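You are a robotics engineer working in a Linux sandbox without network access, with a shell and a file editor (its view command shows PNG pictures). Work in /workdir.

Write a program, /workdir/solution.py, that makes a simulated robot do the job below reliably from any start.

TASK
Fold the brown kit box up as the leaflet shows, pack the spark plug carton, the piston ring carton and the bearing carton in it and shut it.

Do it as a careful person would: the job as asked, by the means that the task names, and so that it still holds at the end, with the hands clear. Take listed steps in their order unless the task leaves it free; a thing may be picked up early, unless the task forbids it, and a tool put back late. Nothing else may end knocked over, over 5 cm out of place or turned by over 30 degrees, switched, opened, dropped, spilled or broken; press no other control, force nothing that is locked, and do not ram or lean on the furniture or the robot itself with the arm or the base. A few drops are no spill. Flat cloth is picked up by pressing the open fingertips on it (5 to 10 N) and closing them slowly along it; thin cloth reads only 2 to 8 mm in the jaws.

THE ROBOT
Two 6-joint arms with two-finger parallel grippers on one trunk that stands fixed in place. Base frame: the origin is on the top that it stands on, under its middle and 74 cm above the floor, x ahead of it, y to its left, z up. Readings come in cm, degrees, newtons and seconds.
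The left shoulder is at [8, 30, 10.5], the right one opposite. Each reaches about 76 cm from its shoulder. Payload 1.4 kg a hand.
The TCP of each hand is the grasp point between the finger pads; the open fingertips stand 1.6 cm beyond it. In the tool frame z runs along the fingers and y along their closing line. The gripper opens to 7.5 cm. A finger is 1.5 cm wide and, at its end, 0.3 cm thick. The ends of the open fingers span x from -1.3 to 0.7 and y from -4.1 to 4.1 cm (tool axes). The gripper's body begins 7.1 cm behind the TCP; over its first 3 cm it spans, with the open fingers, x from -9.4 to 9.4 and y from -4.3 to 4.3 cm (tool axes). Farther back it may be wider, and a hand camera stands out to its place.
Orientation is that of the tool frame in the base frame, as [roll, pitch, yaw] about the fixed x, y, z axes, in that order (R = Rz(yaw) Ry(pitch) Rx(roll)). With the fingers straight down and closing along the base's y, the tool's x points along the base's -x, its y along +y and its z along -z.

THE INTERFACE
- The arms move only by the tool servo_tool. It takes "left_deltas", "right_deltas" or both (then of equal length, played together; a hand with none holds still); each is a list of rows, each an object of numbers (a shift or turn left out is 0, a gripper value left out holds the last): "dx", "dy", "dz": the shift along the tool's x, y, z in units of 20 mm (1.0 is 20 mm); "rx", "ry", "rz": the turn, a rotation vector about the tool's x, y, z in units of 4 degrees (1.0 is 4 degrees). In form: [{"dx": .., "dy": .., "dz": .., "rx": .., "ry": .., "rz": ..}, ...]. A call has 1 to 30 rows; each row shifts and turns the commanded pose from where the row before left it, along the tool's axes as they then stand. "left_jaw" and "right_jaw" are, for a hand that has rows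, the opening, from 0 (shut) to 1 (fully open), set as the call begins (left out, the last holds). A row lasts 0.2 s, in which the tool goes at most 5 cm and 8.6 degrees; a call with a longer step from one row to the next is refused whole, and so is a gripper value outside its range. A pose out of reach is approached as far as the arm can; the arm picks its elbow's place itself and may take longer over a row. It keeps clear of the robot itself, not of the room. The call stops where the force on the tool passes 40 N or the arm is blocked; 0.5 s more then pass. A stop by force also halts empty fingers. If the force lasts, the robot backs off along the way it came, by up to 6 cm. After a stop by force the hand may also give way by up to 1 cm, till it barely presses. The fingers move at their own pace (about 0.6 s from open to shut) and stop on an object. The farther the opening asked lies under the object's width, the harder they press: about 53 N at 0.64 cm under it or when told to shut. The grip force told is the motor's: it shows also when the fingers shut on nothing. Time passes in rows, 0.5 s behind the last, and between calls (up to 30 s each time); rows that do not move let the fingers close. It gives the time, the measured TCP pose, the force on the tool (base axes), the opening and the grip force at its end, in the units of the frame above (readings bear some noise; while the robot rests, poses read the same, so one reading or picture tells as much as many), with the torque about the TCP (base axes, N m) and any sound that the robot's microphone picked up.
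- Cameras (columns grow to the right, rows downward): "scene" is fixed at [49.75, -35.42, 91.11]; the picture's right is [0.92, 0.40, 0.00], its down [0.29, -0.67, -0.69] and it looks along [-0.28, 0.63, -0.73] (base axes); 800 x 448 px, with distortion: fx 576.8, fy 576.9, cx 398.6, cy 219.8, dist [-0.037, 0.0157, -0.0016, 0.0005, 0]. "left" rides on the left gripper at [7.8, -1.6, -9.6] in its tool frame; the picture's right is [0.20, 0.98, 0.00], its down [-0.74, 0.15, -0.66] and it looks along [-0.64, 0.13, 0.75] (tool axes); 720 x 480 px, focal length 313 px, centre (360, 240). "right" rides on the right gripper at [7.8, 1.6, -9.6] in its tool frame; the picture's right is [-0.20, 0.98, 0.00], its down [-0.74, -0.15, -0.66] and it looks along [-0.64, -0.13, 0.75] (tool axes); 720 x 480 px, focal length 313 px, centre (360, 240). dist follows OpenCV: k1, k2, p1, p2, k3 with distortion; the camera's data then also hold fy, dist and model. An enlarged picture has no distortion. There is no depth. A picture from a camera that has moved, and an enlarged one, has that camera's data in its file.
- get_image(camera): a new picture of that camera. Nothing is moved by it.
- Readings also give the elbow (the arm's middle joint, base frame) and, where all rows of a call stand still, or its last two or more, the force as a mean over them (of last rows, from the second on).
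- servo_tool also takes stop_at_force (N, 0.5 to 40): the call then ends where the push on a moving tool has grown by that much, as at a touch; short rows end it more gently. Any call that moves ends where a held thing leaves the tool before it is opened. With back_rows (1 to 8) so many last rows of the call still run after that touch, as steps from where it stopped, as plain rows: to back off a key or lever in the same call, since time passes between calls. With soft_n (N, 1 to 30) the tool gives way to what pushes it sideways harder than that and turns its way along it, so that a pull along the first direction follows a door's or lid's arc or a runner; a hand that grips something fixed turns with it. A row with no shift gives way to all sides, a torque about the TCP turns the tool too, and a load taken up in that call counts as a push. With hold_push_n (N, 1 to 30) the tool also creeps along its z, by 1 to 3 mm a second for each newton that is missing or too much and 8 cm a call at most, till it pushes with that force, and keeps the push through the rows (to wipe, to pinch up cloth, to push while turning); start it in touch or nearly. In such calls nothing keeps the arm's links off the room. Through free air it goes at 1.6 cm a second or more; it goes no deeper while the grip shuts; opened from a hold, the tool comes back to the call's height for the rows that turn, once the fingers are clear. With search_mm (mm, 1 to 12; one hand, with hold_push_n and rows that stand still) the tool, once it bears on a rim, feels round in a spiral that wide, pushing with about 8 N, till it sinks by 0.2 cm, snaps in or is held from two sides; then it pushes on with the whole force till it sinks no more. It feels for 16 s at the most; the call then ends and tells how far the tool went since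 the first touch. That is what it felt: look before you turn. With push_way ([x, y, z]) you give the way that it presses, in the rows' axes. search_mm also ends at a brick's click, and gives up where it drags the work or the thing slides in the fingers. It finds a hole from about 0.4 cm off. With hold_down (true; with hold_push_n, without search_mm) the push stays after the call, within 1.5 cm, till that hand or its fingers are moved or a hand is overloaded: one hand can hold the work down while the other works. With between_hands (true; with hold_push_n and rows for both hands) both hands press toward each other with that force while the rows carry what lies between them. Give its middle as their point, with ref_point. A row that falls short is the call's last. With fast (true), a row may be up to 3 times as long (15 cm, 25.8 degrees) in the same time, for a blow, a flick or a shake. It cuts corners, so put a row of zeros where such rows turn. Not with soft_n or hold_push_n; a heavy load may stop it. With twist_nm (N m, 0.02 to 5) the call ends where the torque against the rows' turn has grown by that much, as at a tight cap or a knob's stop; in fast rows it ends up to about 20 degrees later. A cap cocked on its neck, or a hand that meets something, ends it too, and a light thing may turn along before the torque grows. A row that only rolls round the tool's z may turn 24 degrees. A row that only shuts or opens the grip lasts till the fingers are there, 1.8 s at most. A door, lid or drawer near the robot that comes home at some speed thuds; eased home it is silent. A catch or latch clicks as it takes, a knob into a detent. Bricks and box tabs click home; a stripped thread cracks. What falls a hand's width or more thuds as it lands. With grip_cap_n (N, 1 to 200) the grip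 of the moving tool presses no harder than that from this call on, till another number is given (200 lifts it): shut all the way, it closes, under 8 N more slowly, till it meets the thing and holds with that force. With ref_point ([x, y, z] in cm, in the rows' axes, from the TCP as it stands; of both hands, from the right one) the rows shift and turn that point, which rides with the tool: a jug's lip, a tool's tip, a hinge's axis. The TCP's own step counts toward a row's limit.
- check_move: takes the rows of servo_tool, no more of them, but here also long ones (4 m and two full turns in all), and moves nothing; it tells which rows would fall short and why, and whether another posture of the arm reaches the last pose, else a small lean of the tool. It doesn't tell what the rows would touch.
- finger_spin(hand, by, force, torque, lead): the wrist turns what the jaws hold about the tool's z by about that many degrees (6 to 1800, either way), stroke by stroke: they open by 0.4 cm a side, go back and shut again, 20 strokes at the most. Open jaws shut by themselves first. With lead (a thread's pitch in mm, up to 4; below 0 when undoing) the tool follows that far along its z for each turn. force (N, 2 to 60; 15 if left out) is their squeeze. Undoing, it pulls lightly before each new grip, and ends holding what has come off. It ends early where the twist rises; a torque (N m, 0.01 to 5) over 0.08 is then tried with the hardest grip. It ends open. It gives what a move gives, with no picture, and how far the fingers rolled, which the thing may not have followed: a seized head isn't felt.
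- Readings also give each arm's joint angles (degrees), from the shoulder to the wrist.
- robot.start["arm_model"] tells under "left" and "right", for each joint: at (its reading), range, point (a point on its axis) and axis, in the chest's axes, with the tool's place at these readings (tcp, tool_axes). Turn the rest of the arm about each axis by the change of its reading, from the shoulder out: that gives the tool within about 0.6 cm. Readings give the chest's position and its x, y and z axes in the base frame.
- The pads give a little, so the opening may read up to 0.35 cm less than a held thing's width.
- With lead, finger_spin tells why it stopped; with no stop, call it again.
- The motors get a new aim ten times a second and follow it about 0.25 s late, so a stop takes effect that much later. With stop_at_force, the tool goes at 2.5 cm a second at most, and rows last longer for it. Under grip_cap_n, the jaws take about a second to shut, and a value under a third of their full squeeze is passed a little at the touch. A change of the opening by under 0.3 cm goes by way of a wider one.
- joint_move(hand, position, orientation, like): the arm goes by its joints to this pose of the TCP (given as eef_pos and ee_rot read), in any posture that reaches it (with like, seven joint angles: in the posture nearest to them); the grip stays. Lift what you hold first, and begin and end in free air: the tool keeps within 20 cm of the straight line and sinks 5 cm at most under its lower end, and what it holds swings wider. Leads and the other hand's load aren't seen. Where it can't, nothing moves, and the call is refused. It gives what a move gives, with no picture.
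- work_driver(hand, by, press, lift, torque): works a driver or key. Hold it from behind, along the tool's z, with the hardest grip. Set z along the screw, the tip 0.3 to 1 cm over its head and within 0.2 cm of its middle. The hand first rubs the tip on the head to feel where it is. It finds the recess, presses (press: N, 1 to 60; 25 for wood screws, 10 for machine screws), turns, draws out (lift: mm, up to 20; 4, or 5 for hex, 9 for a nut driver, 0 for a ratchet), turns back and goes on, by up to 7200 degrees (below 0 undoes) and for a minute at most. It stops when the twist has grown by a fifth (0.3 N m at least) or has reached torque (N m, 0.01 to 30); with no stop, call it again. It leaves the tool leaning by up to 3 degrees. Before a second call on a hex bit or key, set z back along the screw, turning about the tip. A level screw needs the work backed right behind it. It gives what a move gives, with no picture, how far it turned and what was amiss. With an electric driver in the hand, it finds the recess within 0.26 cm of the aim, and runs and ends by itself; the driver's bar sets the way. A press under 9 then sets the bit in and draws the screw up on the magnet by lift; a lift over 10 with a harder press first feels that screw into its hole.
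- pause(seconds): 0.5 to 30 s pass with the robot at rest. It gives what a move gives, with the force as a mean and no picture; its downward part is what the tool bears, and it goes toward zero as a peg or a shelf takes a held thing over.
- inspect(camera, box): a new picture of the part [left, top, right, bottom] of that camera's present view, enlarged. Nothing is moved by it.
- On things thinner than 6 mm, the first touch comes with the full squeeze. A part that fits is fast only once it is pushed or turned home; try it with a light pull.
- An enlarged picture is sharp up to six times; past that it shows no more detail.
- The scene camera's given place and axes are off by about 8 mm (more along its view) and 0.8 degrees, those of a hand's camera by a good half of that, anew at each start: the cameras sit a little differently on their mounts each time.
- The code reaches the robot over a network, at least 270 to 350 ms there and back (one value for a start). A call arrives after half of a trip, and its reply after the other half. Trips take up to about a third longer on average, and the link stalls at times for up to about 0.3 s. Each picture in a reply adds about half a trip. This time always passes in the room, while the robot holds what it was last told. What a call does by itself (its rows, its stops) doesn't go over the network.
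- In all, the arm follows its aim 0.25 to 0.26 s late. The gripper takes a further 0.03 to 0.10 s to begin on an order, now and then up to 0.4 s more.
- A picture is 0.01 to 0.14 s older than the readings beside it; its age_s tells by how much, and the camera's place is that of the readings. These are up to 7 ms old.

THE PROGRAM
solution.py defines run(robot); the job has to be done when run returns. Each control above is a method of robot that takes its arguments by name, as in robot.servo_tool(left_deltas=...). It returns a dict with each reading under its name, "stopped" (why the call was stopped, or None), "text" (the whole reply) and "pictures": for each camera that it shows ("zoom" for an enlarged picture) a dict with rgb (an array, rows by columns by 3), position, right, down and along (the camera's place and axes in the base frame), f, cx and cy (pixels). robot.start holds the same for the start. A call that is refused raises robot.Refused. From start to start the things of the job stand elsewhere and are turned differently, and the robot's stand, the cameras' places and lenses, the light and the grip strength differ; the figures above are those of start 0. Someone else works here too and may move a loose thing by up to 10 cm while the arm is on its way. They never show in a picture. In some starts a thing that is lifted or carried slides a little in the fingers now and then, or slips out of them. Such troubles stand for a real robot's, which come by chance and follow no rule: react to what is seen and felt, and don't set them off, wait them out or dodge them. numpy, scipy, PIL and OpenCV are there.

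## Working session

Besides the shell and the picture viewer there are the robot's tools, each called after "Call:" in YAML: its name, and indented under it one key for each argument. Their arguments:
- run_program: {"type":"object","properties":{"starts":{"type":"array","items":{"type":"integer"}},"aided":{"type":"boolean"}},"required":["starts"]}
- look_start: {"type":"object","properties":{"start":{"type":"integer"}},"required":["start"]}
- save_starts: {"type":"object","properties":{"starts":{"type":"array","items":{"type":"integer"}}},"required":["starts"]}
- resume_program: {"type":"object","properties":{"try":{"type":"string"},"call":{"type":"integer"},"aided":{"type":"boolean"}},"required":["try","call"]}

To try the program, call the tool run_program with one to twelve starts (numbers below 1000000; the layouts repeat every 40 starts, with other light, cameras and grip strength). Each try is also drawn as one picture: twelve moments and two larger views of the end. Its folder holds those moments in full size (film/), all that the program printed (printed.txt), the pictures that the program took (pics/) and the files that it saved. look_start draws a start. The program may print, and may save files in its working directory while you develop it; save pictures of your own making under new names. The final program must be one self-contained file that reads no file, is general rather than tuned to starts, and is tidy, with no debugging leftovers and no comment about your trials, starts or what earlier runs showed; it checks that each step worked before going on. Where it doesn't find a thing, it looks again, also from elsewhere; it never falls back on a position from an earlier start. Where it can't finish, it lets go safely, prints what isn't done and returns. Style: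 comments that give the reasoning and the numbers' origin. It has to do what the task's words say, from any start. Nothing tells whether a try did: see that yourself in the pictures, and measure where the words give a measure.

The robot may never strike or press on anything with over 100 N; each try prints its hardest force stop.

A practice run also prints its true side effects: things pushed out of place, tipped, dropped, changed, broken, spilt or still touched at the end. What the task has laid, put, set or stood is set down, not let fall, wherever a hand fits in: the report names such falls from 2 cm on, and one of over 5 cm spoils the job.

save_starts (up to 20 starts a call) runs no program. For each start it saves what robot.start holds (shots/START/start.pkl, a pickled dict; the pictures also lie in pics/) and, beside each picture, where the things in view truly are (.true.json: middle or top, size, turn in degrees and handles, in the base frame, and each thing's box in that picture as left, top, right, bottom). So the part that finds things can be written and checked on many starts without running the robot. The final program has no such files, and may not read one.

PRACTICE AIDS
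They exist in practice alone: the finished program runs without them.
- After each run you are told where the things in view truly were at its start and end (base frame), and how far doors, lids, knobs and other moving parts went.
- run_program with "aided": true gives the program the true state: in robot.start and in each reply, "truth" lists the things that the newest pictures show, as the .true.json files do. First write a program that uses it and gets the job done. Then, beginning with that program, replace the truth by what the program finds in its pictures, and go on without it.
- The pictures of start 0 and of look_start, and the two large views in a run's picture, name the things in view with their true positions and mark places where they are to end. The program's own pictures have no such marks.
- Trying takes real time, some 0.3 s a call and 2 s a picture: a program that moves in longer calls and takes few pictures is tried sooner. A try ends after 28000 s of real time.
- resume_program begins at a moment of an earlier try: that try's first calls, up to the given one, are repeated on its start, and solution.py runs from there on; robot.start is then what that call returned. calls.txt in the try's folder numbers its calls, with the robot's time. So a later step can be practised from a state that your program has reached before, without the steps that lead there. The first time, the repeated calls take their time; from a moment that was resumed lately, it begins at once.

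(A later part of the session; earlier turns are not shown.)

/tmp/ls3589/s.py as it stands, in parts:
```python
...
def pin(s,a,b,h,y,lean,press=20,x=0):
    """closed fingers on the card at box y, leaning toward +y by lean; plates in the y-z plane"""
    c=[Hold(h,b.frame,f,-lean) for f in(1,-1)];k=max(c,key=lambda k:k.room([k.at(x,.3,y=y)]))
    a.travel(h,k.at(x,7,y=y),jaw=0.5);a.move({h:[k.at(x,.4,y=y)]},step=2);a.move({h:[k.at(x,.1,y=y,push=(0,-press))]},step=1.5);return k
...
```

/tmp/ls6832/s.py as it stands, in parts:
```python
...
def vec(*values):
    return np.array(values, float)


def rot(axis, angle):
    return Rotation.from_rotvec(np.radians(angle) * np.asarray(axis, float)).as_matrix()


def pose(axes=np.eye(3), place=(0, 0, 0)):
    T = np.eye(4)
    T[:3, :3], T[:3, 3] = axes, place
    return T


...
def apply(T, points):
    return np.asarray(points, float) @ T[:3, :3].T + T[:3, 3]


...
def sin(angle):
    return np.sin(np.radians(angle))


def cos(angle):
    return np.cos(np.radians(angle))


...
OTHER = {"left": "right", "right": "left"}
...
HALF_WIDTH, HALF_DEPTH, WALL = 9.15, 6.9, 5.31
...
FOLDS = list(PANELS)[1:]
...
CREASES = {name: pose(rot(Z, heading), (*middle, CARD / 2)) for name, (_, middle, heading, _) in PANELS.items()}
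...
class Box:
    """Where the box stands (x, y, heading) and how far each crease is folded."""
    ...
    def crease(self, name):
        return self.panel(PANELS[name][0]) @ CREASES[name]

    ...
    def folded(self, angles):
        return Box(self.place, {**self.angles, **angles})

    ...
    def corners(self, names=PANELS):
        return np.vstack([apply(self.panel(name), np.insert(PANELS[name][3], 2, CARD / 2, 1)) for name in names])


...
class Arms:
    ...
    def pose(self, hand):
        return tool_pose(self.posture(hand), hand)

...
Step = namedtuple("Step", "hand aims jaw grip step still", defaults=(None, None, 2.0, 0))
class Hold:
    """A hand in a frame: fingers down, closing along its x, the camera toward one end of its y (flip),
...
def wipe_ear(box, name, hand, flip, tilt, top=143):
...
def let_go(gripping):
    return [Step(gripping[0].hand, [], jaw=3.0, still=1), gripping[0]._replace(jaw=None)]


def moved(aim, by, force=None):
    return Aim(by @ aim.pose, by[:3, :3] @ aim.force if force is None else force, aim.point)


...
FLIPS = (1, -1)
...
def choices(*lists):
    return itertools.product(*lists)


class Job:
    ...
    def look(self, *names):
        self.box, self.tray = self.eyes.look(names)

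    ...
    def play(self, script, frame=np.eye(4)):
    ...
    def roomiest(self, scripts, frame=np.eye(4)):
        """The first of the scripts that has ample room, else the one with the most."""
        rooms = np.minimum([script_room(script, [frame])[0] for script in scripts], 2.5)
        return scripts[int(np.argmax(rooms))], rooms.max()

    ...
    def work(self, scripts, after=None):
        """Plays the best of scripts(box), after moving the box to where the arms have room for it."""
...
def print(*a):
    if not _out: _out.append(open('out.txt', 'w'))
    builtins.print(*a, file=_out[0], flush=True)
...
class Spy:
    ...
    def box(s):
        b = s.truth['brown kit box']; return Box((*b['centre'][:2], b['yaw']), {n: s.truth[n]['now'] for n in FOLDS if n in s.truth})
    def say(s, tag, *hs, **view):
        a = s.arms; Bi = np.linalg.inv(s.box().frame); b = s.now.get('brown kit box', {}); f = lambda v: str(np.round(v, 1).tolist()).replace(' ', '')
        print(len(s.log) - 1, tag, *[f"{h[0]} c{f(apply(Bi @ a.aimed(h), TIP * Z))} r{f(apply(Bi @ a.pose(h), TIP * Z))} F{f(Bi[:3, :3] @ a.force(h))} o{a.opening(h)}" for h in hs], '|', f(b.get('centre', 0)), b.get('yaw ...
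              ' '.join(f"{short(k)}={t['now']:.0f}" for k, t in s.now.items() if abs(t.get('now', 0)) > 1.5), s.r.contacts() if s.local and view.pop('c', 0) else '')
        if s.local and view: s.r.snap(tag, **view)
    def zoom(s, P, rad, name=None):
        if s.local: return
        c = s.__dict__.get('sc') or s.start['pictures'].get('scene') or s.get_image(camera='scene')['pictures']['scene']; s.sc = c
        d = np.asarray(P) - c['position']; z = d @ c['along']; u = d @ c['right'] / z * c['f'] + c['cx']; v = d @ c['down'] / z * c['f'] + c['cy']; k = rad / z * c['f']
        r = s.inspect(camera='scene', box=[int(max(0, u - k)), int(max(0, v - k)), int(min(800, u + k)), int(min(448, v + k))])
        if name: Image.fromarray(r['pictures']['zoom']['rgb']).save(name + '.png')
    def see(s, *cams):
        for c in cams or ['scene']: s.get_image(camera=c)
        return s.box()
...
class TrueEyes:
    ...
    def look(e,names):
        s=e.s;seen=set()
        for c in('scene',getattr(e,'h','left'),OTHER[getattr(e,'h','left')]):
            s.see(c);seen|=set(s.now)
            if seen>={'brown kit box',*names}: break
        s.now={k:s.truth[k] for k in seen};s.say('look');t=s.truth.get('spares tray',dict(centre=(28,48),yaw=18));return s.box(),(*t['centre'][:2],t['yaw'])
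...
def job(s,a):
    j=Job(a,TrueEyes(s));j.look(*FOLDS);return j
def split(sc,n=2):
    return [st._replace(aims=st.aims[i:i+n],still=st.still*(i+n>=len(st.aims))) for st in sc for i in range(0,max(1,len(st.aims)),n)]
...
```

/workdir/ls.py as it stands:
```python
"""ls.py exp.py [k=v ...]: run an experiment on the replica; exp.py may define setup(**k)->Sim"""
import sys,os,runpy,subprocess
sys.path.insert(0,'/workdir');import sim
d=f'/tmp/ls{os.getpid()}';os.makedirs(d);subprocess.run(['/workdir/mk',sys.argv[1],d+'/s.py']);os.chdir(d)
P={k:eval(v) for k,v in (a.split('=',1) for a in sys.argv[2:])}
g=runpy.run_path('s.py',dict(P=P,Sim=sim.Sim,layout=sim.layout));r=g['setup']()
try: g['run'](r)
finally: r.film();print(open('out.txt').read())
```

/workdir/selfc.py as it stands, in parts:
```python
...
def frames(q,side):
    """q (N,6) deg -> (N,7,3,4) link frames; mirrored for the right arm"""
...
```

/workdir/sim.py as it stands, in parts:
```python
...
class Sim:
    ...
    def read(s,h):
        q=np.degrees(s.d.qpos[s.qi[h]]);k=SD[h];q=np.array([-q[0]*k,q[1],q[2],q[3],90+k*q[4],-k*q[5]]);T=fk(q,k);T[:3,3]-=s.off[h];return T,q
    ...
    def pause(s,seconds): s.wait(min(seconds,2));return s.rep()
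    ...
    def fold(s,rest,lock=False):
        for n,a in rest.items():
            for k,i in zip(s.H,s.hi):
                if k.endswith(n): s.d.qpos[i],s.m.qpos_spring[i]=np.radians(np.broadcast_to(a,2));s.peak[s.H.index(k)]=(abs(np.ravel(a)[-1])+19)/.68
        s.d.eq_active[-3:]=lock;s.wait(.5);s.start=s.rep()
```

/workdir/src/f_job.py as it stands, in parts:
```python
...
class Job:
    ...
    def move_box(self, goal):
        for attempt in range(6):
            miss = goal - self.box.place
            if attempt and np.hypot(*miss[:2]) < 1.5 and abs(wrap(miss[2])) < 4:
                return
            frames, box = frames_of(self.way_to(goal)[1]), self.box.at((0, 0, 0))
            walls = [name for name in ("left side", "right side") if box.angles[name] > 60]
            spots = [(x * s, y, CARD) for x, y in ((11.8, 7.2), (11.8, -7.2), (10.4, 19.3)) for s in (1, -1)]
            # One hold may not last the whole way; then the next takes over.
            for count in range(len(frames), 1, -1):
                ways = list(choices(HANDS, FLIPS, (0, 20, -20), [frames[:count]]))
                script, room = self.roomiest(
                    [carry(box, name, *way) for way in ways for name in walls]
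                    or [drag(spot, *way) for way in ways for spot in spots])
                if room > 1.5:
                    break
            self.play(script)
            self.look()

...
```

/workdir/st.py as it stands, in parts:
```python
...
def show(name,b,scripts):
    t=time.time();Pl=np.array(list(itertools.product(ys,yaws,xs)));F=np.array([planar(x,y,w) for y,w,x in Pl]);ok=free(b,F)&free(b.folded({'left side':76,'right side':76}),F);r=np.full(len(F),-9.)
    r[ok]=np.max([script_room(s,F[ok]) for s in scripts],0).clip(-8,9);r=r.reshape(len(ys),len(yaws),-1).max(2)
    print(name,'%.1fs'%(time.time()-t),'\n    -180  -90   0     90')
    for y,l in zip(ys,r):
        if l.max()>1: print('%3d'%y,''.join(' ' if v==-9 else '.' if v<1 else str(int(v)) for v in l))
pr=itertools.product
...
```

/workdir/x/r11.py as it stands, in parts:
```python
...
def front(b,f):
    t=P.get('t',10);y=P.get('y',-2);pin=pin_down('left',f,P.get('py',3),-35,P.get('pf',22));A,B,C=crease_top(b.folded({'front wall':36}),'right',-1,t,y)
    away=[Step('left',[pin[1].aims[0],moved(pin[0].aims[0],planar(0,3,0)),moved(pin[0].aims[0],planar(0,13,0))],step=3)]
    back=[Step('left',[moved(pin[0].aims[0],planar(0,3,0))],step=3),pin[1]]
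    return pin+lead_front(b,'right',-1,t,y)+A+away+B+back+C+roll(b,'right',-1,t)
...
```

View /workdir/v/a.png

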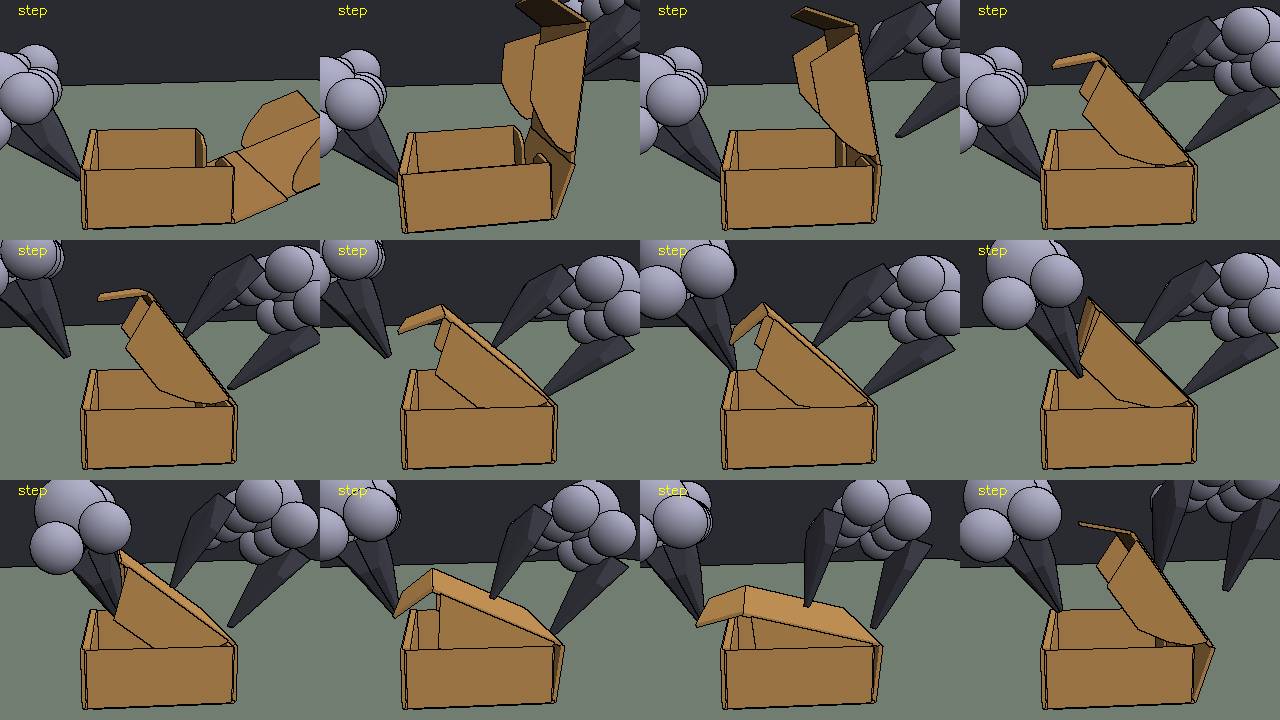

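```bash
cd /workdir && cat > x/lid2.py <<'E'
def setup():
    r=Sim(P.get('at',(24,20,-178)),(30,90,0),err=P.get('err',0),seed=P.get('seed',0),mu=P.get('mu',.8),kc=P.get('kc',.02))
    r.fold({'side':(90,86),'front ear':(90,85),'back ear':(92,88),'front wall':(90,46),'wall top':(88,56),'inner wall':(92,56),'wing':(92,89),'flap':(62,58)},lock=True);return r
def on_lid(wall,lid,along,flap=0,beyond=0,off=0):
    parts=((WALL,wall),(along,wall+lid),(beyond,wall+lid+flap),(off,wall+lid+flap-90))
    return sum(length*vec(cos(angle),0,sin(angle)) for length,angle in parts)
LID=12.8
def hold_front(hand,flip,tilt,y=0):
    hold=Hold(CREASES['front wall'],flip,tilt)
    return [Step(hand,[hold.at(-.33,y,8.5)],jaw=3.5),Step(hand,[hold.at(-.33,y,2.8)]),Step(hand,[],jaw=0,grip=45,still=3),Step(hand,[hold.at(-.33,y,2.8,push=-12*Z)])]
def unhold(h): return [h[1]]+let_go(h)
def wipe_flap(box,hand,flip,tilt):
    hold=Hold(box.crease('lid flap'),flip,tilt);f=box.angles['lid flap'];r=3.3
    def at(a,off=.3,force=0): return hold.at(r*cos(a)+off*sin(a),0,r*sin(a)-off*cos(a),np.clip(135-a,10,55),push=force*vec(-sin(a),0,cos(a)))
    return [Step(hand,[hold.at(5,0,7,45)],jaw=0),Step(hand,[at(f,1.5)]+[at(a,force=5) for a in np.linspace(f,178,9)]+[at(178,force=14)],step=1.5,still=22),Step(hand,[at(150),at(120),at(95),hold.at(2,0,8,30)])]
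def lead_lid(box,hand,flip,side,t0,top=70):
    hold=Hold(CREASES['back wall']@pose(rot(Z,90)),flip)
    def at(wall,depth=2,force=0):
        x,_,z=on_lid(wall,wall/10,9,off=-depth);hold.tilt=t0-wall*.45
        return hold.at(side*8.68,-x,z,push=force*vec(0,sin(wall),cos(wall)))
    return [Step(hand,[at(0,7)],jaw=3.5),Step(hand,[at(0)]),Step(hand,[],jaw=0,grip=25,still=3),Step(hand,[at(w,force=1.5) for w in np.linspace(10,top,7)],still=10),Step(hand,[at(.75*top),at(.5*top)]),Step(hand,[],jaw=3.5,still=1),Step(hand,[at(.5*top,7)])]
def shut(box,hand,flip,tilt,flip2,tilt2):
    hold=Hold(CREASES['back wall'],flip,tilt);front=Hold(CREASES['back wall'],flip2,tilt2);other=OTHER[hand]
    b,l,f=(box.angles[n] for n in('back wall','lid','lid flap'));s=P.get('s',8);B=P.get('B',86)
    def at(wall,lid,along=s,off=.3,force=2.5):
        t=wall+lid
        return hold.at(*on_lid(wall,lid,along,off=off),np.clip(150-t,25,70),push=force*vec(-sin(t),0,cos(t)))
    return [Step(other,[front.at(-16.5,0,5,-35)],jaw=0),Step(other,[front.at(-14.3,0,2,-35)]),
        Step(hand,[at(b,l,16,2.5,0)],jaw=0),
        Step(hand,[at(b,l,off=2,force=0)]+[at(w,l+(w-b)/4) for w in np.linspace(b,88,5)]),
        Step(hand,[at(91,30),at(91,45)],step=1.5),Step(hand,[at(89,58)],step=1),Step(hand,[at(B,68)],step=1),Step(hand,[at(B,78)],step=1),
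        Step(hand,[at(91,90,force=10)],step=1,still=4),Step(hand,[at(91,90,force=25)],step=1,still=14),
        Step(hand,[at(90,90,off=6,force=0)]),Step(other,[front.at(-17.5,0,6,-35)])]
def exp(s,a):
    j=job(s,a);j.eyes.verbose=s.local;j.eyes.view=dict(az=-6,el=10,at=(0,9,8),dist=60,c=1)
    T=(0,20,-20,35,-35);F,L='left','right'
    def held(f): j.work(lambda b:[h+sc+unhold(h) for sc in f(b) for w in choices(FLIPS,T[:3]) for h in[hold_front(F,*w)]]);j.look('lid flap','lid')
    if not s.local:
        for n in('left','right'): held(lambda b:[wipe_ear(b,n+' back ear',L,1,42,146)])
    held(lambda b:[wipe_flap(b,L,*w) for w in choices(FLIPS,T)])
    held(lambda b:[lead_lid(b,L,*w) for w in choices(FLIPS,FLIPS,(0,20))])
    if not s.local:
        def note(st): s.see();s.say('step',st.hand)
        j.eyes.note=note
    j.work(lambda b:[shut(b,L,*w) for w in choices(FLIPS,T[:3],FLIPS,T[:3])]);s.pause(seconds=2);j.look()
    print('RES',*['%.0f'%j.box.angles[n] for n in('back wall','lid','lid flap')]);s.zoom(apply(j.box.frame,(0,0,4)),16)
    if s.local: s.r.frames=[s.r.frames[i] for i in P.get('fr',range(-24,0,2))]
E
python3 ls.py x/lid2.py | ./fl2 | cut -c1-200 | grep -v 'o0.93\|o3.0\|o3.5'
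```

```text
1 look | [24.0,20.0,0.1] -178 lf=60 
6 r r[0.7,30.1,7.3] F[-0.8,2.3,3.8] o-0.02 | [24.0,20.0,0.1] -177 lf=60 {front wall/L f1: 45.2, inner wall/L f-1: 43.2}
8 r r[0.7,21.7,0.3] F[0.8,0.4,15.1] o-0.02 | [24.6,20.2,0.1] -178 lf=180 {front wall/L f1: 42.5, inner wall/L f-1: 35.5, lid/R f-1: 5.3, lid flap/R f-1: 8.2}
9 r r[0.2,26.7,8.4] F[0.0,1.0,-3.2] o-0.02 | [24.6,20.0,0.1] -178 lf=109 {front wall/L f1: 42.0, inner wall/L f-1: 41.8}
10 l r[-0.8,-6.6,2.9] F[-4.2,-1.3,0.3] o0.91 | [24.3,19.9,0.3] -178 1 lf=109 {front wall/L f1: 41.7, inner wall/L f-1: 41.7}
13 look | [24.1,19.9,0.1] -178 lf=109 
goal [ 20. -19. -140.] [2.52] here -1.3
17 l r[-9.1,0.5,2.6] F[-1.7,-0.8,3.1] o0.24 | [23.3,19.8,0.2] -177 lf=109 {base/L front ear: 8.6, base/L back ear: 9.2, L f1/L side: 37.6, L f-1/L side: 36.0, }
18 l r[-9.1,0.5,2.2] F[-1.9,-6.1,-2.0] o0.27 | [19.7,-18.9,0.6] -140 3 lf=106 {L f1/L side: 42.1, L f-1/L side: 41.9, }
21 look | [19.7,-18.9,0.2] -140 lf=106 
28 r r[-8.7,20.9,1.8] F[-0.2,-0.4,0.5] o-0.0 | [19.9,-18.9,0.2] -140 lf=106 lid=-3 {front wall/L f-1: 40.7, inner wall/L f1: 47.1, L lid wing/R f1: 11.7, L lid wing/R f-1: 21.3}
29 r r[-8.5,9.2,14.3] F[-2.4,1.6,-3.0] o0.22 | [19.9,-19.8,0.5] -138 2 lf=104 lid=8 bw=69 {front wall/L f-1: 36.2, inner wall/L f1: 36.9, L lid wing/R f1: 39.4, L lid wing/R f-1: 80.1, lid flap/R f-1:
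30 r r[-8.7,15.2,10.4] F[-3.4,-3.1,3.8] o0.21 | [19.7,-20.6,0.4] -140 2 lf=104 lid=37 bw=19 {inner wall/L front ear: 3.7, front wall/L f-1: 41.5, inner wall/L f1: 48.0, L lid wing/R f1: 24.4, L lid wi
36 look | [19.4,-19.4,0.1] -140 bw=18 lf=106 
goal [ 22. 5. -160.] [3.67] here -1.4
40 l r[-9.0,0.4,2.3] F[0.6,1.8,1.6] o0.27 | [19.2,-19.7,0.4] -140 1 lf=106 bw=21 {L f1/L side: 41.9, L f-1/L side: 42.1, }
41 l r[-9.0,0.3,2.6] F[-1.6,3.2,-0.3] o0.09 | [22.0,5.0,1.0] -160 4 lf=106 bw=20 {L f1/L side: 51.3, L f-1/L side: 52.1, }
44 look | [21.7,5.1,0.1] -160 bw=20 lf=106 
45 l r[-0.8,-10.3,5.1] F[-5.1,-3.1,2.8] o-0.02 | [21.7,5.1,0.1] -160 lf=106 bw=20 {inner wall/L front ear: 1.2, }
46 l r[-0.7,-8.0,2.1] F[4.0,-5.6,5.8] o-0.02 | [21.7,5.1,0.1] -160 lf=106 bw=20 {inner wall/L front ear: 1.2, }
47 r r[-0.3,27.8,5.3] F[-1.4,2.6,1.3] o-0.01 | [21.7,5.1,0.1] -160 lf=105 bw=20 {inner wall/L front ear: 1.1, }
48 r r[-0.1,4.8,14.2] F[4.7,3.7,-1.2] o-0.01 | [21.9,5.4,1.1] -159 8 lf=105 lid=23 bw=81 {front wall/L f1: 0.7, lid/R f1: 2.2}
49 r r[0.0,1.9,11.4] F[3.9,6.4,-0.6] o-0.01 | [21.9,5.8,0.4] -158 2 lf=105 lid=42 bw=90 {inner wall/L front ear: 0.6, back wall/L back ear: 1.0, back wall/R back ear: 2.1, front wall/L f1: 1.0, lid/R 
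50 r r[-0.0,1.4,10.2] F[-1.2,3.0,6.3] o-0.01 | [21.9,5.8,0.1] -159 lf=105 lid=52 bw=90 {inner wall/L front ear: 0.9, back wall/L back ear: 1.4, back wall/R back ear: 2.2, front wall/L f1: 0.9, lid/R f
51 r r[-0.0,1.0,9.5] F[-0.8,2.0,6.7] o-0.01 | [21.9,5.8,0.1] -158 lf=105 lid=58 bw=90 {inner wall/L front ear: 0.5, back wall/L back ear: 0.9, back wall/R back ear: 1.6, front wall/L f1: 0.5, lid/R f1
52 r r[-0.1,0.3,8.3] F[-1.2,1.8,6.9] o-0.01 | [21.9,5.8,0.1] -158 lf=105 lid=69 bw=90 {back wall/L back ear: 0.7, back wall/R back ear: 1.1, lid/R back ear: 2.1, front wall/L f1: 0.4, lid/R f-1: 3.5}
53 r r[-0.1,-0.2,5.8] F[-1.6,1.5,15.0] o-0.01 | [21.9,5.7,0.1] -158 lf=106 lid=90 bw=90 {back wall/L back ear: 3.3, back wall/R back ear: 3.7, lid/R back ear: 142.5, front wall/L f1: 1.0, inner wall/l
54 r r[0.0,-0.1,5.7] F[-1.8,-0.0,28.9] o-0.02 | [22.0,5.8,0.1] -158 lf=106 lid=91 bw=90 {back wall/L back ear: 5.2, back wall/R back ear: 5.6, lid/R back ear: 350.8, front wall/L f1: 0.6, inner wall/l
55 r r[-0.4,-0.4,11.7] F[1.1,1.2,-1.4] o-0.01 | [21.7,5.3,1.6] -152 12 lf=106 lid=65 bw=80 {R back ear/R lid wing: 0.3, front wall/L f1: 0.9, lid/R f-1: 0.9}
56 l r[-1.4,-6.9,6.0] F[-3.3,6.0,-4.7] o-0.02 | [20.3,8.8,1.1] -154 6 lf=106 lid=62 bw=77 {L back ear/L lid wing: 0.5, R back ear/R lid wing: 0.4, front wall/L f1: 1.4, lid/R f1: 0.9}
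58 look | [20.2,8.7,0.4] -155 2 bw=74 lf=106 lid=60 
RES 74 60 106
clock 108.35999999992886
```

```bash
cd /workdir && ./mk x/lid2.py; tail -1 runs/043_start15/calls.txt
```

```text
468 969.8 s inspect
```

Call:
resume_program:
  try: "043_start15"
  call: 467
  aided: true

```text
start 15: the program ran to its end; ended at 1239 s after 158 calls; force stops 1, the hardest at 40 N; side effects: kit tray was pushed out of place; kit box front is still touched; kit box lid is still touched; picture: runs/044_start15/film.png
truly, at the start (base frame, cm): brown kit box middle [27.0, -10.2, 0.2], turned 138.0 degrees; spark plug carton middle [29.8, 34.4, 1.5], turned 13.0 degrees; brown kit box inside top [26.8, -10.3, 0.3], turned 138.0 degrees; piston ring carton middle [31.6, 26.9, 1.3], turned 13.0 degrees; bearing carton middle [33.6, 18.7, 1.4], turned 13.0 degrees; spares tray middle [31.7, 26.5, 0.5], turned 13.0 degrees; brown kit box left back ear middle [29.3, -25.2, 0.2], turned to 0.0 degrees (shut 90.0, open 0.0); brown kit box left side middle [35.7, -18.2, 0.2], turned to -0.0 degrees (shut 90.0, open 0.0); brown kit box left lid wing middle [22.1, -31.4, 0.2], turned to 0.0 degrees (shut 90.0, open 0.0); brown kit box left front ear middle [42.1, -11.1, 0.2], turned to -0.0 degrees (shut 90.0, open 0.0); brown kit box back wall middle [20.5, -17.3, 0.2], turned to -0.0 degrees (shut 90.0, open 0.0); brown kit box lid middle [14.4, -24.0, 0.2], turned to 0.0 degrees (shut 90.0, open 0.0); brown kit box front wall middle [33.4, -3.1, 0.2], turned to -0.0 degrees (shut 90.0, open 0.0); brown kit box inner wall middle [37.4, 1.3, 0.2], turned to 0.0 degrees (shut 90.0, open 0.0); brown kit box right front ear middle [24.6, 4.7, 0.2], turned to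 -0.0 degrees (shut 90.0, open 0.0); brown kit box wall top middle [35.4, -0.9, 0.2], turned to -0.0 degrees (shut 90.0, open 0.0)
truly, at the end (base frame, cm): brown kit box middle [26.2, 4.1, 0.2], turned -173.0 degrees; spark plug carton middle [26.0, 55.6, 1.5], turned 18.0 degrees; brown kit box inside top [26.2, 3.9, 0.4], turned -173.0 degrees; piston ring carton middle [28.4, 48.2, 1.3], turned 18.0 degrees; bearing carton middle [30.9, 40.2, 1.4], turned 18.0 degrees; brown kit box front wall middle [25.3, 11.0, 2.8], turned to 89.5 degrees (shut 90.0, open 0.0); brown kit box inner wall middle [25.4, 10.2, 2.9], turned to 94.4 degrees (shut 90.0, open 0.0); brown kit box wall top middle [25.3, 10.6, 5.5], turned to 84.8 degrees (shut 90.0, open 0.0); brown kit box back wall middle [27.1, -2.7, 2.9], turned to 90.9 degrees (shut 90.0, open 0.0); brown kit box lid middle [26.9, -1.7, 11.9], turned to 7.5 degrees (shut 90.0, open 0.0); brown kit box right lid wing middle [18.1, -0.8, 11.9], turned to 91.4 degrees (shut 90.0, open 0.0); brown kit box left lid wing middle [35.3, 1.4, 11.9], turned to 89.9 degrees (shut 90.0, open 0.0); brown kit box lid flap middle [26.6, 1.3, 17.4], turned to 101.5 degrees (shut 90.0, open 0.0); brown kit box right side middle [17.2, 2.9, 2.9], turned to 91.0 degrees (shut 90.0, open 0.0); brown kit box left side middle [35.2, 5.3, 2.9], turned to 91.1 degrees (shut 90.0, open 0.0); spares tray middle [28.5, 47.9, 0.5], turned 18.0 degrees
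truly, parts that move: brown kit box left back ear turns from 90 (shut) to 0 (open) degrees: 0 at the start, 0 to 166.9 on the way, 97.5 at the end; brown kit box left side turns from 90 (shut) to 0 (open) degrees: -0 at the start, -0 to 91.5 on the way, 91.1 at the end; brown kit box left lid wing turns from 90 (shut) to 0 (open) degrees: 0 at the start, 0 to 158.5 on the way, 89.9 at the end; brown kit box left front ear turns from 90 (shut) to 0 (open) degrees: -0 at the start, -0 to -0 on the way, -0 at the end; brown kit box back wall turns from 90 (shut) to 0 (open) degrees: -0 at the start, -0.6 to 92 on the way, 90.9 at the end; brown kit box lid turns from 90 (shut) to 0 (open) degrees: 0 at the start, -2.3 to 10.6 on the way, 7.5 at the end; brown kit box front wall turns from 90 (shut) to 0 (open) degrees: -0 at the start, -0 to 90.5 on the way, 89.5 at the end; brown kit box inner wall turns from 90 (shut) to 0 (open) degrees: 0 at the start, 0 to 99.5 on the way, 94.4 at the end
```

```bash
cd /workdir && ./pr | ./fl2; cp $(ls runs/044_start15/pics/*zoom*.png | tail -1) v/a.png
```

```text
3 look | [24.1,20.2,0.2] -178.0 lf=60 
15 look | [24.1,20.1,0.2] -178.0 lf=60 
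27 look | [24.1,20.0,0.2] -178.0 lf=60 
39 look | [24.1,19.9,0.2] -178.0 lf=102 
goal [ 20. -19. -140.] [2.52] here -1.3
47 look | [19.2,-18.1,0.2] -141.0 lf=102 
62 look | [18.9,-17.4,0.2] -141.0 bw=24 lf=102 
goal [ 28. 2. -170.] [3.56] here -3.1
65 step l c[-9.0,0.6,8.2] r[-9.0,0.4,7.8] F[1.4,3.2,0.9] o3.49 | [18.9,-17.4,0.2] -141.0 lf=102 bw=24 
67 step l c[-9.0,0.6,2.6] r[-9.2,0.5,2.6] F[-1.0,-2.2,-0.4] o3.49 | [18.9,-17.4,0.2] -141.0 lf=102 bw=24 
69 step l c[-9.2,0.4,2.6] r[-9.6,0.4,2.4] F[-2.0,-0.4,2.1] o0.25 | [18.7,-17.6,0.2] -142.0 lf=102 bw=24 
71 step l c[-10.0,-0.6,2.6] r[-9.7,-0.3,2.7] F[-1.6,2.0,1.2] o0.22 | [27.2,0.7,0.4] -170.0 1 bw=24 lf=102 
73 step l c[-10.0,-0.6,2.6] r[-9.9,-0.5,2.6] F[-0.8,1.2,0.4] o3.02 | [27.2,0.7,0.2] -170.0 bw=23 lf=102 
75 step l c[-10.0,-0.6,8.2] r[-10.1,-0.6,8.2] F[1.4,-0.9,-1.4] o3.02 | [27.2,0.7,0.2] -170.0 lf=102 bw=23 
76 look | [27.2,0.7,0.2] -170.0 bw=23 lf=102 
78 step l c[-8.9,0.6,8.2] r[-9.3,0.6,8.2] F[-0.9,1.6,1.3] o3.53 | [27.2,0.7,0.2] -170.0 lf=102 bw=23 
80 step l c[-9.0,0.6,2.6] r[-9.3,0.5,2.6] F[-0.9,0.3,1.4] o3.53 | [27.2,0.7,0.2] -170.0 bw=23 lf=102 
82 step l c[-9.9,0.5,2.6] r[-9.6,0.4,2.4] F[-0.7,0.1,2.4] o0.25 | [26.3,0.7,0.2] -171.0 bw=23 lf=102 
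84 step l c[-10.4,0.1,2.6] r[-9.7,0.2,2.6] F[-2.2,4.1,1.9] o0.22 | [26.7,1.3,0.3] -170.0 1 bw=23 lf=102 
86 step l c[-10.5,0.1,2.6] r[-10.1,0.0,2.5] F[-0.0,1.1,0.5] o3.02 | [26.6,1.3,0.2] -170.0 bw=24 lf=102 
88 step l c[-10.4,0.1,8.2] r[-10.5,0.1,8.1] F[1.5,-1.3,-1.3] o3.02 | [26.6,1.3,0.2] -170.0 lf=102 bw=24 
89 look | [26.6,1.3,0.2] -170.0 bw=24 lf=102 
91 step l c[-8.9,0.6,8.2] r[-9.2,0.4,8.0] F[-2.1,1.9,0.0] o3.53 | [26.6,1.3,0.2] -170.0 bw=24 lf=102 
93 step l c[-9.0,0.6,2.6] r[-9.1,0.5,2.8] F[-0.4,0.8,1.2] o3.53 | [26.6,1.3,0.2] -170.0 bw=24 lf=102 
95 step l c[-9.5,0.6,2.6] r[-9.5,0.5,2.7] F[-0.7,0.0,2.4] o0.29 | [26.0,1.4,0.2] -171.0 bw=23 lf=102 
97 step l c[-10.7,0.5,2.6] r[-9.8,0.4,2.6] F[2.1,-0.6,0.5] o0.22 | [26.3,1.6,0.2] -170.0 bw=23 lf=102 
99 step l c[-10.6,0.4,2.6] r[-10.1,0.3,2.6] F[1.9,-1.4,-0.3] o3.02 | [26.4,1.6,0.2] -170.0 bw=23 lf=102 
101 step l c[-10.6,0.4,8.2] r[-10.6,0.3,7.9] F[2.8,-2.1,-1.1] o3.02 | [26.4,1.6,0.2] -170.0 bw=23 lf=102 
102 look | [26.4,1.6,0.2] -170.0 bw=23 lf=102 
104 step l c[-8.9,0.6,8.2] r[-9.1,0.4,7.6] F[-1.5,1.5,1.0] o3.53 | [26.4,1.6,0.2] -170.0 bw=23 lf=102 
106 step l c[-9.0,0.6,2.6] r[-9.3,0.5,2.7] F[-0.3,0.1,0.9] o3.53 | [26.4,1.6,0.2] -170.0 bw=23 lf=102 
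108 step l c[-9.5,0.5,2.6] r[-9.5,0.5,2.6] F[-1.1,0.3,2.9] o0.27 | [25.9,1.6,0.2] -171.0 bw=23 lf=102 
110 step l c[-10.6,0.3,2.6] r[-9.7,0.3,2.6] F[1.6,-1.8,1.5] o0.22 | [26.4,1.6,0.2] -171.0 bw=23 lf=102 
112 step l c[-10.6,0.3,2.6] r[-10.3,0.2,2.6] F[1.2,-1.0,0.4] o3.02 | [26.4,1.6,0.2] -171.0 bw=23 lf=102 
114 step l c[-10.6,0.3,8.2] r[-10.7,0.3,8.0] F[1.8,-1.9,-2.1] o3.02 | [26.4,1.6,0.2] -171.0 lf=102 bw=23 
115 look | [26.4,1.6,0.2] -171.0 bw=23 lf=102 
117 step l c[-8.9,0.6,8.2] r[-9.2,0.5,7.7] F[-2.0,1.1,0.9] o3.53 | [26.4,1.6,0.2] -171.0 bw=23 lf=102 
119 step l c[-9.0,0.6,2.6] r[-9.3,0.6,2.8] F[-1.5,1.5,0.7] o3.53 | [26.4,1.6,0.2] -171.0 bw=23 lf=102 
121 step l c[-9.7,0.5,2.6] r[-9.6,0.5,2.7] F[-0.6,-0.2,2.2] o0.25 | [25.7,1.6,0.2] -172.0 bw=23 lf=102 
123 step l c[-10.5,0.3,2.6] r[-9.7,0.3,2.5] F[2.3,-1.8,0.4] o0.22 | [26.5,1.7,0.2] -171.0 bw=23 lf=102 
125 step l c[-10.5,0.3,2.6] r[-10.1,0.1,2.5] F[1.4,-1.1,-0.1] o3.02 | [26.5,1.7,0.2] -171.0 bw=23 lf=102 
127 step l c[-10.5,0.3,8.2] r[-10.6,0.4,8.1] F[2.7,-2.6,-2.0] o3.02 | [26.5,1.7,0.2] -171.0 bw=23 lf=102 
128 look | [26.5,1.7,0.2] -171.0 bw=23 lf=102 
130 step l c[-8.9,0.6,8.2] r[-9.2,0.5,7.5] F[-0.9,1.2,1.2] o3.53 | [26.5,1.7,0.2] -171.0 bw=23 lf=102 
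132 step l c[-9.0,0.6,2.6] r[-9.3,0.5,2.8] F[0.1,0.1,1.6] o3.53 | [26.5,1.7,0.2] -171.0 bw=23 lf=102 
134 step l c[-9.7,0.6,2.6] r[-9.6,0.5,2.7] F[-0.5,-0.4,2.3] o0.25 | [25.7,1.8,0.2] -172.0 bw=23 lf=102 
136 step l c[-10.5,0.5,2.6] r[-9.8,0.4,2.7] F[2.2,-1.1,2.1] o0.23 | [26.5,1.9,0.2] -171.0 bw=23 lf=102 
138 step l c[-10.5,0.5,2.6] r[-10.2,0.4,2.7] F[1.1,-0.9,0.6] o3.02 | [26.5,1.9,0.2] -171.0 bw=23 lf=102 
140 step l c[-10.4,0.5,8.2] r[-10.5,0.5,8.0] F[0.2,-1.8,-0.9] o3.02 | [26.5,1.9,0.2] -171.0 bw=23 lf=102 
141 look | [26.5,1.9,0.2] -171.0 bw=23 lf=102 
143 step l c[0.0,-9.6,5.1] r[-0.3,-9.6,5.3] F[-0.4,0.9,2.3] o0.0 | [26.5,1.9,0.2] -171.0 lf=102 bw=23 
145 step l c[-0.0,-7.5,2.2] r[-0.3,-7.5,2.0] F[-0.5,-0.5,1.7] o0.0 | [26.5,1.8,0.2] -171.0 lf=102 bw=23 
147 step r c[-0.6,27.6,6.1] r[-0.6,27.8,5.9] F[-0.9,-0.9,1.0] o0.0 | [26.5,1.8,0.2] -171.0 lf=102 
149 step r c[-0.1,5.0,13.7] r[-0.6,5.4,13.5] F[2.7,3.2,-0.9] o0.0 | [26.8,1.7,4.2] -171.0 35 bw=65 lf=102 
151 step r c[-0.0,1.2,11.1] r[-0.5,2.7,12.9] F[3.7,9.7,9.7] o0.0 | 0 None bw=91 lf=102 
153 step r c[0.0,0.6,9.7] r[-0.6,2.6,12.5] F[4.7,13.8,19.0] o0.0 | 0 None bw=91 lf=102 
155 step r c[0.1,0.6,8.8] r[-0.7,2.6,12.3] F[5.4,15.0,22.3] o0.0 | 0 None bw=91 lf=102 
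157 step r c[0.2,0.3,7.3] r[-0.8,2.5,12.2] F[7.3,19.6,28.2] o0.0 | 0 None bw=92 lf=102 
 ! 158 [stopped in row 3 (R hand): the force on the tool passed its limit at 40 N (the readings are from after the stop); the commanded pose is now the measured one]
TROUBLE stopped in row 3 (R hand): the force on the tool passed its limit at 40 N (the readings are from after the stop); the commanded pose is now the measured one
clock 1238.9
ls: cannot access 'runs/044_start15/pics/*zoom*.png': No such file or directory
cp: missing destination file operand after 'v/a.png'
Try 'cp --help' for more information.
```

```bash
cd /workdir && ls runs/044_start15/film; cat mont.py; ls runs/044_start15/pics | tail -2; python3 mont.py 2 1 $(ls runs/044_start15/film/* | tail -2)
```

```text
00_700s.png
01_970s.png
02_1140s.png
03_1151s.png
04_1168s.png
05_1178s.png
06_1193s.png
07_1204s.png
08_1212s.png
09_1220s.png
10_1234s.png
11_1239s.png
import sys,cv2,numpy as np,glob
# mont.py cols scale files...   (files relative to newest run if not found)
cols=int(sys.argv[1]);sc=float(sys.argv[2]);fs=[]
last=sorted(glob.glob('/workdir/runs/*'))[-1]
for f in sys.argv[3:]: fs+=sorted(glob.glob(f)) or sorted(glob.glob(last+'/'+f))
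ims=[cv2.resize(cv2.imread(f),None,fx=sc,fy=sc,interpolation=cv2.INTER_AREA) for f in fs]
h=max(i.shape[0] for i in ims);w=max(i.shape[1] for i in ims)
o=np.zeros((h*((len(ims)+cols-1)//cols),w*cols,3),'u1')
for k,i in enumerate(ims):
    cv2.putText(i,fs[k].split('/')[-1][:-4],(3,14),0,.5,(0,255,255),1)
    o[k//cols*h:k//cols*h+i.shape[0],k%cols*w:k%cols*w+i.shape[1]]=i
cv2.imwrite('/workdir/v/a.png',o)
691_scene.json
691_scene.png
```

View /workdir/runs/044_start15/film.png

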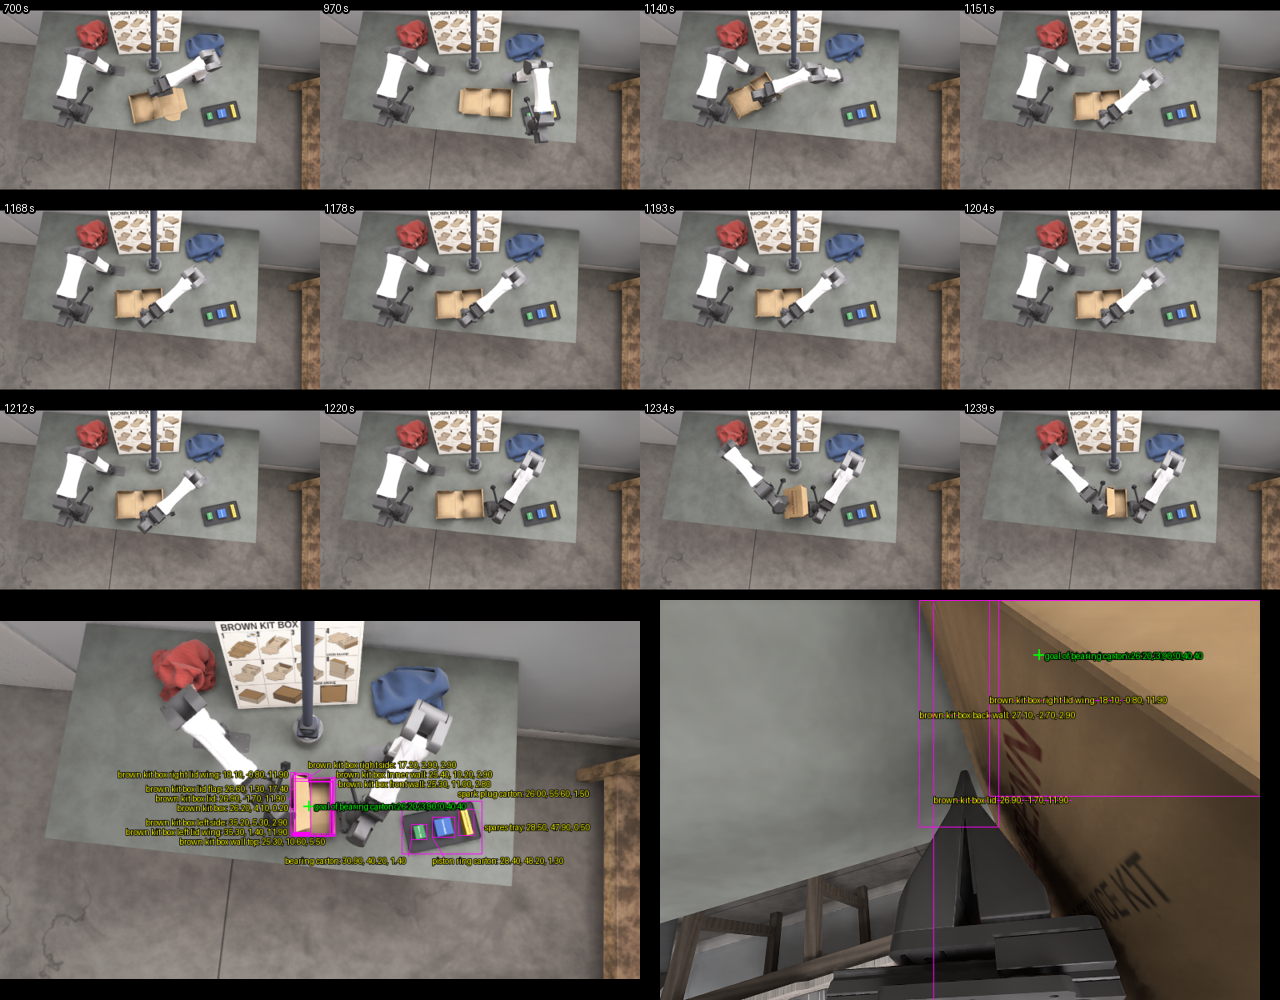

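```bash
cd /workdir
python3 - <<'E'
s=open('x/lid2.py').read()
a=s.index('def shut');
s=s[:a]+'''def press_front(hand,press=18,y=0):
    hold=Hold(np.eye(4),1,47)
    return [Step(hand,[hold.at(y,-5.2,9)],jaw=5),Step(hand,[hold.at(y,-5.2,5.9),hold.at(y,-5.2,5.6,push=vec(0,2,-press))],step=1.5,still=1)]
def shut(box,hand,flip,tilt):
    hold=Hold(CREASES['back wall'],flip,tilt);other=OTHER[hand];pin=press_front(other)
    b,l,f=(box.angles[n] for n in('back wall','lid','lid flap'));s=P.get('s',9);B=P.get('B',88)
    def at(wall,lid,along=s,off=.3,force=2.5):
        t=wall+lid
        return hold.at(*on_lid(wall,lid,along,off=off),np.clip(170-t,25,66),push=force*vec(-sin(t),0,cos(t)))
    return pin+[
        Step(hand,[at(b,l,16,2.5,0)],jaw=0),
        Step(hand,[at(b,l,11,off=2,force=0)]+[at(w,l+(w-b)/8,11-2*(w-b)/(90-b)) for w in np.linspace(b,90,5)]),
        Step(hand,[at(91,20),at(91,32),at(91,45),at(90,55)],step=1.5),Step(other,[pin[1].aims[0],moved(pin[1].aims[0],pose(place=(0,-3,1)))]),Step(hand,[at(B,68)],step=1),Step(hand,[at(B,78)],step=1),
        Step(hand,[at(91,90,force=10)],step=1,still=4),Step(hand,[at(91,90,force=25)],step=1,still=14),
        Step(hand,[at(90,90,off=1,force=0),at(90,90,off=6,force=0)])]
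def exp(s,a):
    j=job(s,a);j.eyes.verbose=s.local;j.eyes.view=dict(az=-6,el=10,at=(0,3,8),dist=60,c=1)
    T=(0,20,-20,35,-35);F,L='left','right'
    if not s.local:
        def note(st): s.see('left');s.say('step',st.hand)
        j.eyes.note=note
    b=j.box.at((0,0,0));sc,room=j.roomiest([shut(b,L,*w) for w in choices(FLIPS,T)],j.box.frame);print(room);j.play(sc,j.box.frame);s.pause(seconds=3);j.look()
    print('RES',*['%.0f'%j.box.angles[n] for n in('back wall','lid','lid flap')]);s.zoom(apply(j.box.frame,(0,0,4)),16)
'''
s=s.replace("P.get('at',(24,20,-178))","P.get('at',(26.5,1.9,-171))").replace("'flap':(62,58)","'flap':(103,100),'back wall':(26,25)")
open('x/lid3.py','w').write(s)
E
python3 ls.py x/lid3.py | ./fl2 | cut -c1-200
```

```text
1 look | [26.5,1.9,0.1] -171 lf=102 bw=22 
-3.5906063180927745
 ! 2 [L hand out of reach, TIGHT L row 16 q[ 20. -21. 146. 27. 53. 124.] joint,reach,own [-1.5 30.7 11.3] apart 33.0]
TROUBLE a pose was out of reach
clock 4.3999999999997375
```

```bash
cd /workdir && cat > /tmp/q.py <<'E'
exec(open('st.py').read().split("if __name__")[0]);P={};FLIPS=(1,-1)
exec(open('x/lid3.py').read())
ys=np.arange(-28,29,4)
def free(b,F):
    c=b.corners();w=np.einsum('fij,nj->fni',F[:,:3,:3],c)+F[:,None,:3,3];ok=(w[...,0].max(1)<44)&(w[...,0].min(1)>-8)
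    up=c[:,2]>.6
    for p,r in(((0,0),7),((6,30),8),((6,-30),8)): ok&=np.linalg.norm(w[:,up,:2]-p,axis=2).min(1)>r
    return ok
b=Box((0,0,0),{n:90 for n in FOLDS}).folded({'lid':0,'back wall':23,'lid flap':102});T=(0,20,-20,35,-35)
show('press',b,[press_front('right')])
show('push',b,[[s for s in shut(b,'left',*w) if s.hand=='left'] for w in pr(FLIPS,T)])
show('both',b,[shut(b,'left',*w) for w in pr(FLIPS,T)])
E
python3 /tmp/q.py
```

```text
press 0.3s 
    -180  -90   0     90
-28 .1         2....      ..
-24 ...        31....     ..
-20 ...     ...531...    . .
-16 ..... 1....552....  .  .
-12 ......12...4741.... .. .
 -8 .......21...663....... .
 -4 ........2...385.........
  0 .............682........
  4 .............372........
  8 .............1 2........
 12 .............. 4. ......
 20 .....     .... 3    ....
 24 ..        ....1     ....
push 1.4s 
    -180  -90   0     90
-24 ...        2.....     ..
-20 ...     ..352....    . .
-16 ..... ....35421...  .  .
-12 ..........1552..... .. .
 -8 ..........3551........ .
 -4 ..........3551..........
  0 ..........345...........
  4 ...........43...........
  8 ............4. .........
 12 ............2. .. ......
 16 ....... .....1  .  .....
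both 1.8s 
    -180  -90   0     90
-28 ..         1....      ..
-24 ...        21....     ..
-20 ...     ...22....    . .
-16 ..... .....221....  .  .
-12 ...........221..... .. .
 -8 ............21........ .
 -4 ............31..........
```

```bash
cd /workdir && sed -i 's/np.hypot(\*miss\[:2\]) < 1.5 and abs(wrap(miss\[2\])) < 4/np.hypot(*miss[:2]) < 3 and abs(wrap(miss[2])) < 6/' src/f_job.py && python3 - <<'E'
s=open('x/lid3.py').read()
s=s.replace("b=j.box.at((0,0,0));sc,room=j.roomiest([shut(b,L,*w) for w in choices(FLIPS,T)],j.box.frame);print(room);j.play(sc,j.box.frame);","j.work(lambda b:[shut(b,L,*w) for w in choices(FLIPS,T)]);")
s=s.replace("def note(st): s.see('left');s.say('step',st.hand)","def note(st):\n            if st.hand==L: s.see('left');s.say('step',st.hand)")
open('x/lid3.py','w').write(s)
E
python3 ls.py x/lid3.py | ./fl2 | cut -c1-150 | tail -18; ./mk x/lid3.py
```

```text
6 l r[-9.2,0.5,2.5] F[1.0,-0.5,0.5] o3.0 | [31.6,5.1,0.1] -180 lf=102 bw=20 {}
7 l r[-9.9,1.0,8.2] F[8.3,-3.5,-3.8] o3.0 | [31.6,5.1,0.1] -180 lf=102 bw=20 {}
8 look | [31.6,5.1,0.1] -180 lf=102 bw=20 
9 l r[0.1,-4.7,9.5] F[-5.4,0.0,1.1] o5.0 | [31.6,5.1,0.1] -180 lf=102 bw=20 {}
10 l r[0.4,-4.9,6.0] F[-0.6,-5.1,23.3] o5.0 | [31.6,5.1,0.1] -180 lf=102 bw=20 {L f1/wall top: 5.8, L f-1/wall top: 14.8}
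11 r r[-0.1,27.8,5.0] F[-0.8,2.1,2.1] o-0.02 | [31.6,5.1,0.1] -180 lf=102 bw=20 {L f1/wall top: 6.4, L f-1/wall top: 15.3}
12 r r[-0.1,5.8,15.3] F[4.2,5.4,1.8] o-0.02 | [31.6,5.1,0.1] -180 lf=102 lid=21 bw=82 {L f1/wall top: 6.4, L f-1/wall top: 15.4, lid/R f1: 1.8}
13 r r[-0.1,-1.2,11.4] F[3.7,5.1,-0.8] o-0.02 | [31.6,5.1,0.1] -180 lf=102 lid=56 bw=90 {L f1/wall top: 6.9, L f-1/wall top: 14.0, lid/R f1: 2.1}
14 l r[-0.2,-7.8,7.4] F[1.8,3.4,-3.4] o5.0 | [31.6,5.1,0.1] -180 lf=102 lid=55 bw=90 {lid/R f1: 2.0}
15 r r[-0.1,-1.9,10.2] F[-1.1,-1.0,6.3] o-0.02 | [31.6,5.1,0.1] -180 lf=102 lid=64 bw=90 {lid/R f-1: 2.5}
16 r r[-0.1,-2.5,8.6] F[-1.2,-1.5,6.0] o-0.02 | [31.6,5.1,0.1] -180 lf=102 lid=75 bw=89 {lid/R f-1: 2.4}
17 r r[-0.1,-2.7,5.3] F[-2.6,-1.2,14.9] o-0.02 | [31.4,3.5,0.1] 180 lf=103 lid=96 bw=87 {base/L lid wing: 4.8, base/R lid wing: 4.8, L back ear/lid: 7
18 r r[-0.1,-2.7,5.2] F[-2.2,-1.6,29.5] o-0.02 | [31.5,3.6,0.1] 180 lf=103 lid=96 bw=88 {base/L lid wing: 10.6, base/R lid wing: 10.6, base/lid flap: 
19 r r[-0.1,0.9,12.3] F[0.8,1.7,-2.7] o-0.02 | [32.3,8.4,0.1] 179 lf=103 lid=62 bw=77 {L back ear/L lid wing: 0.7, R back ear/R lid wing: 1.3, lid/R f
21 look | [32.3,8.4,0.1] 179 lf=103 lid=62 bw=77 
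RES 77 62 103
clock 45.72000000000991
```

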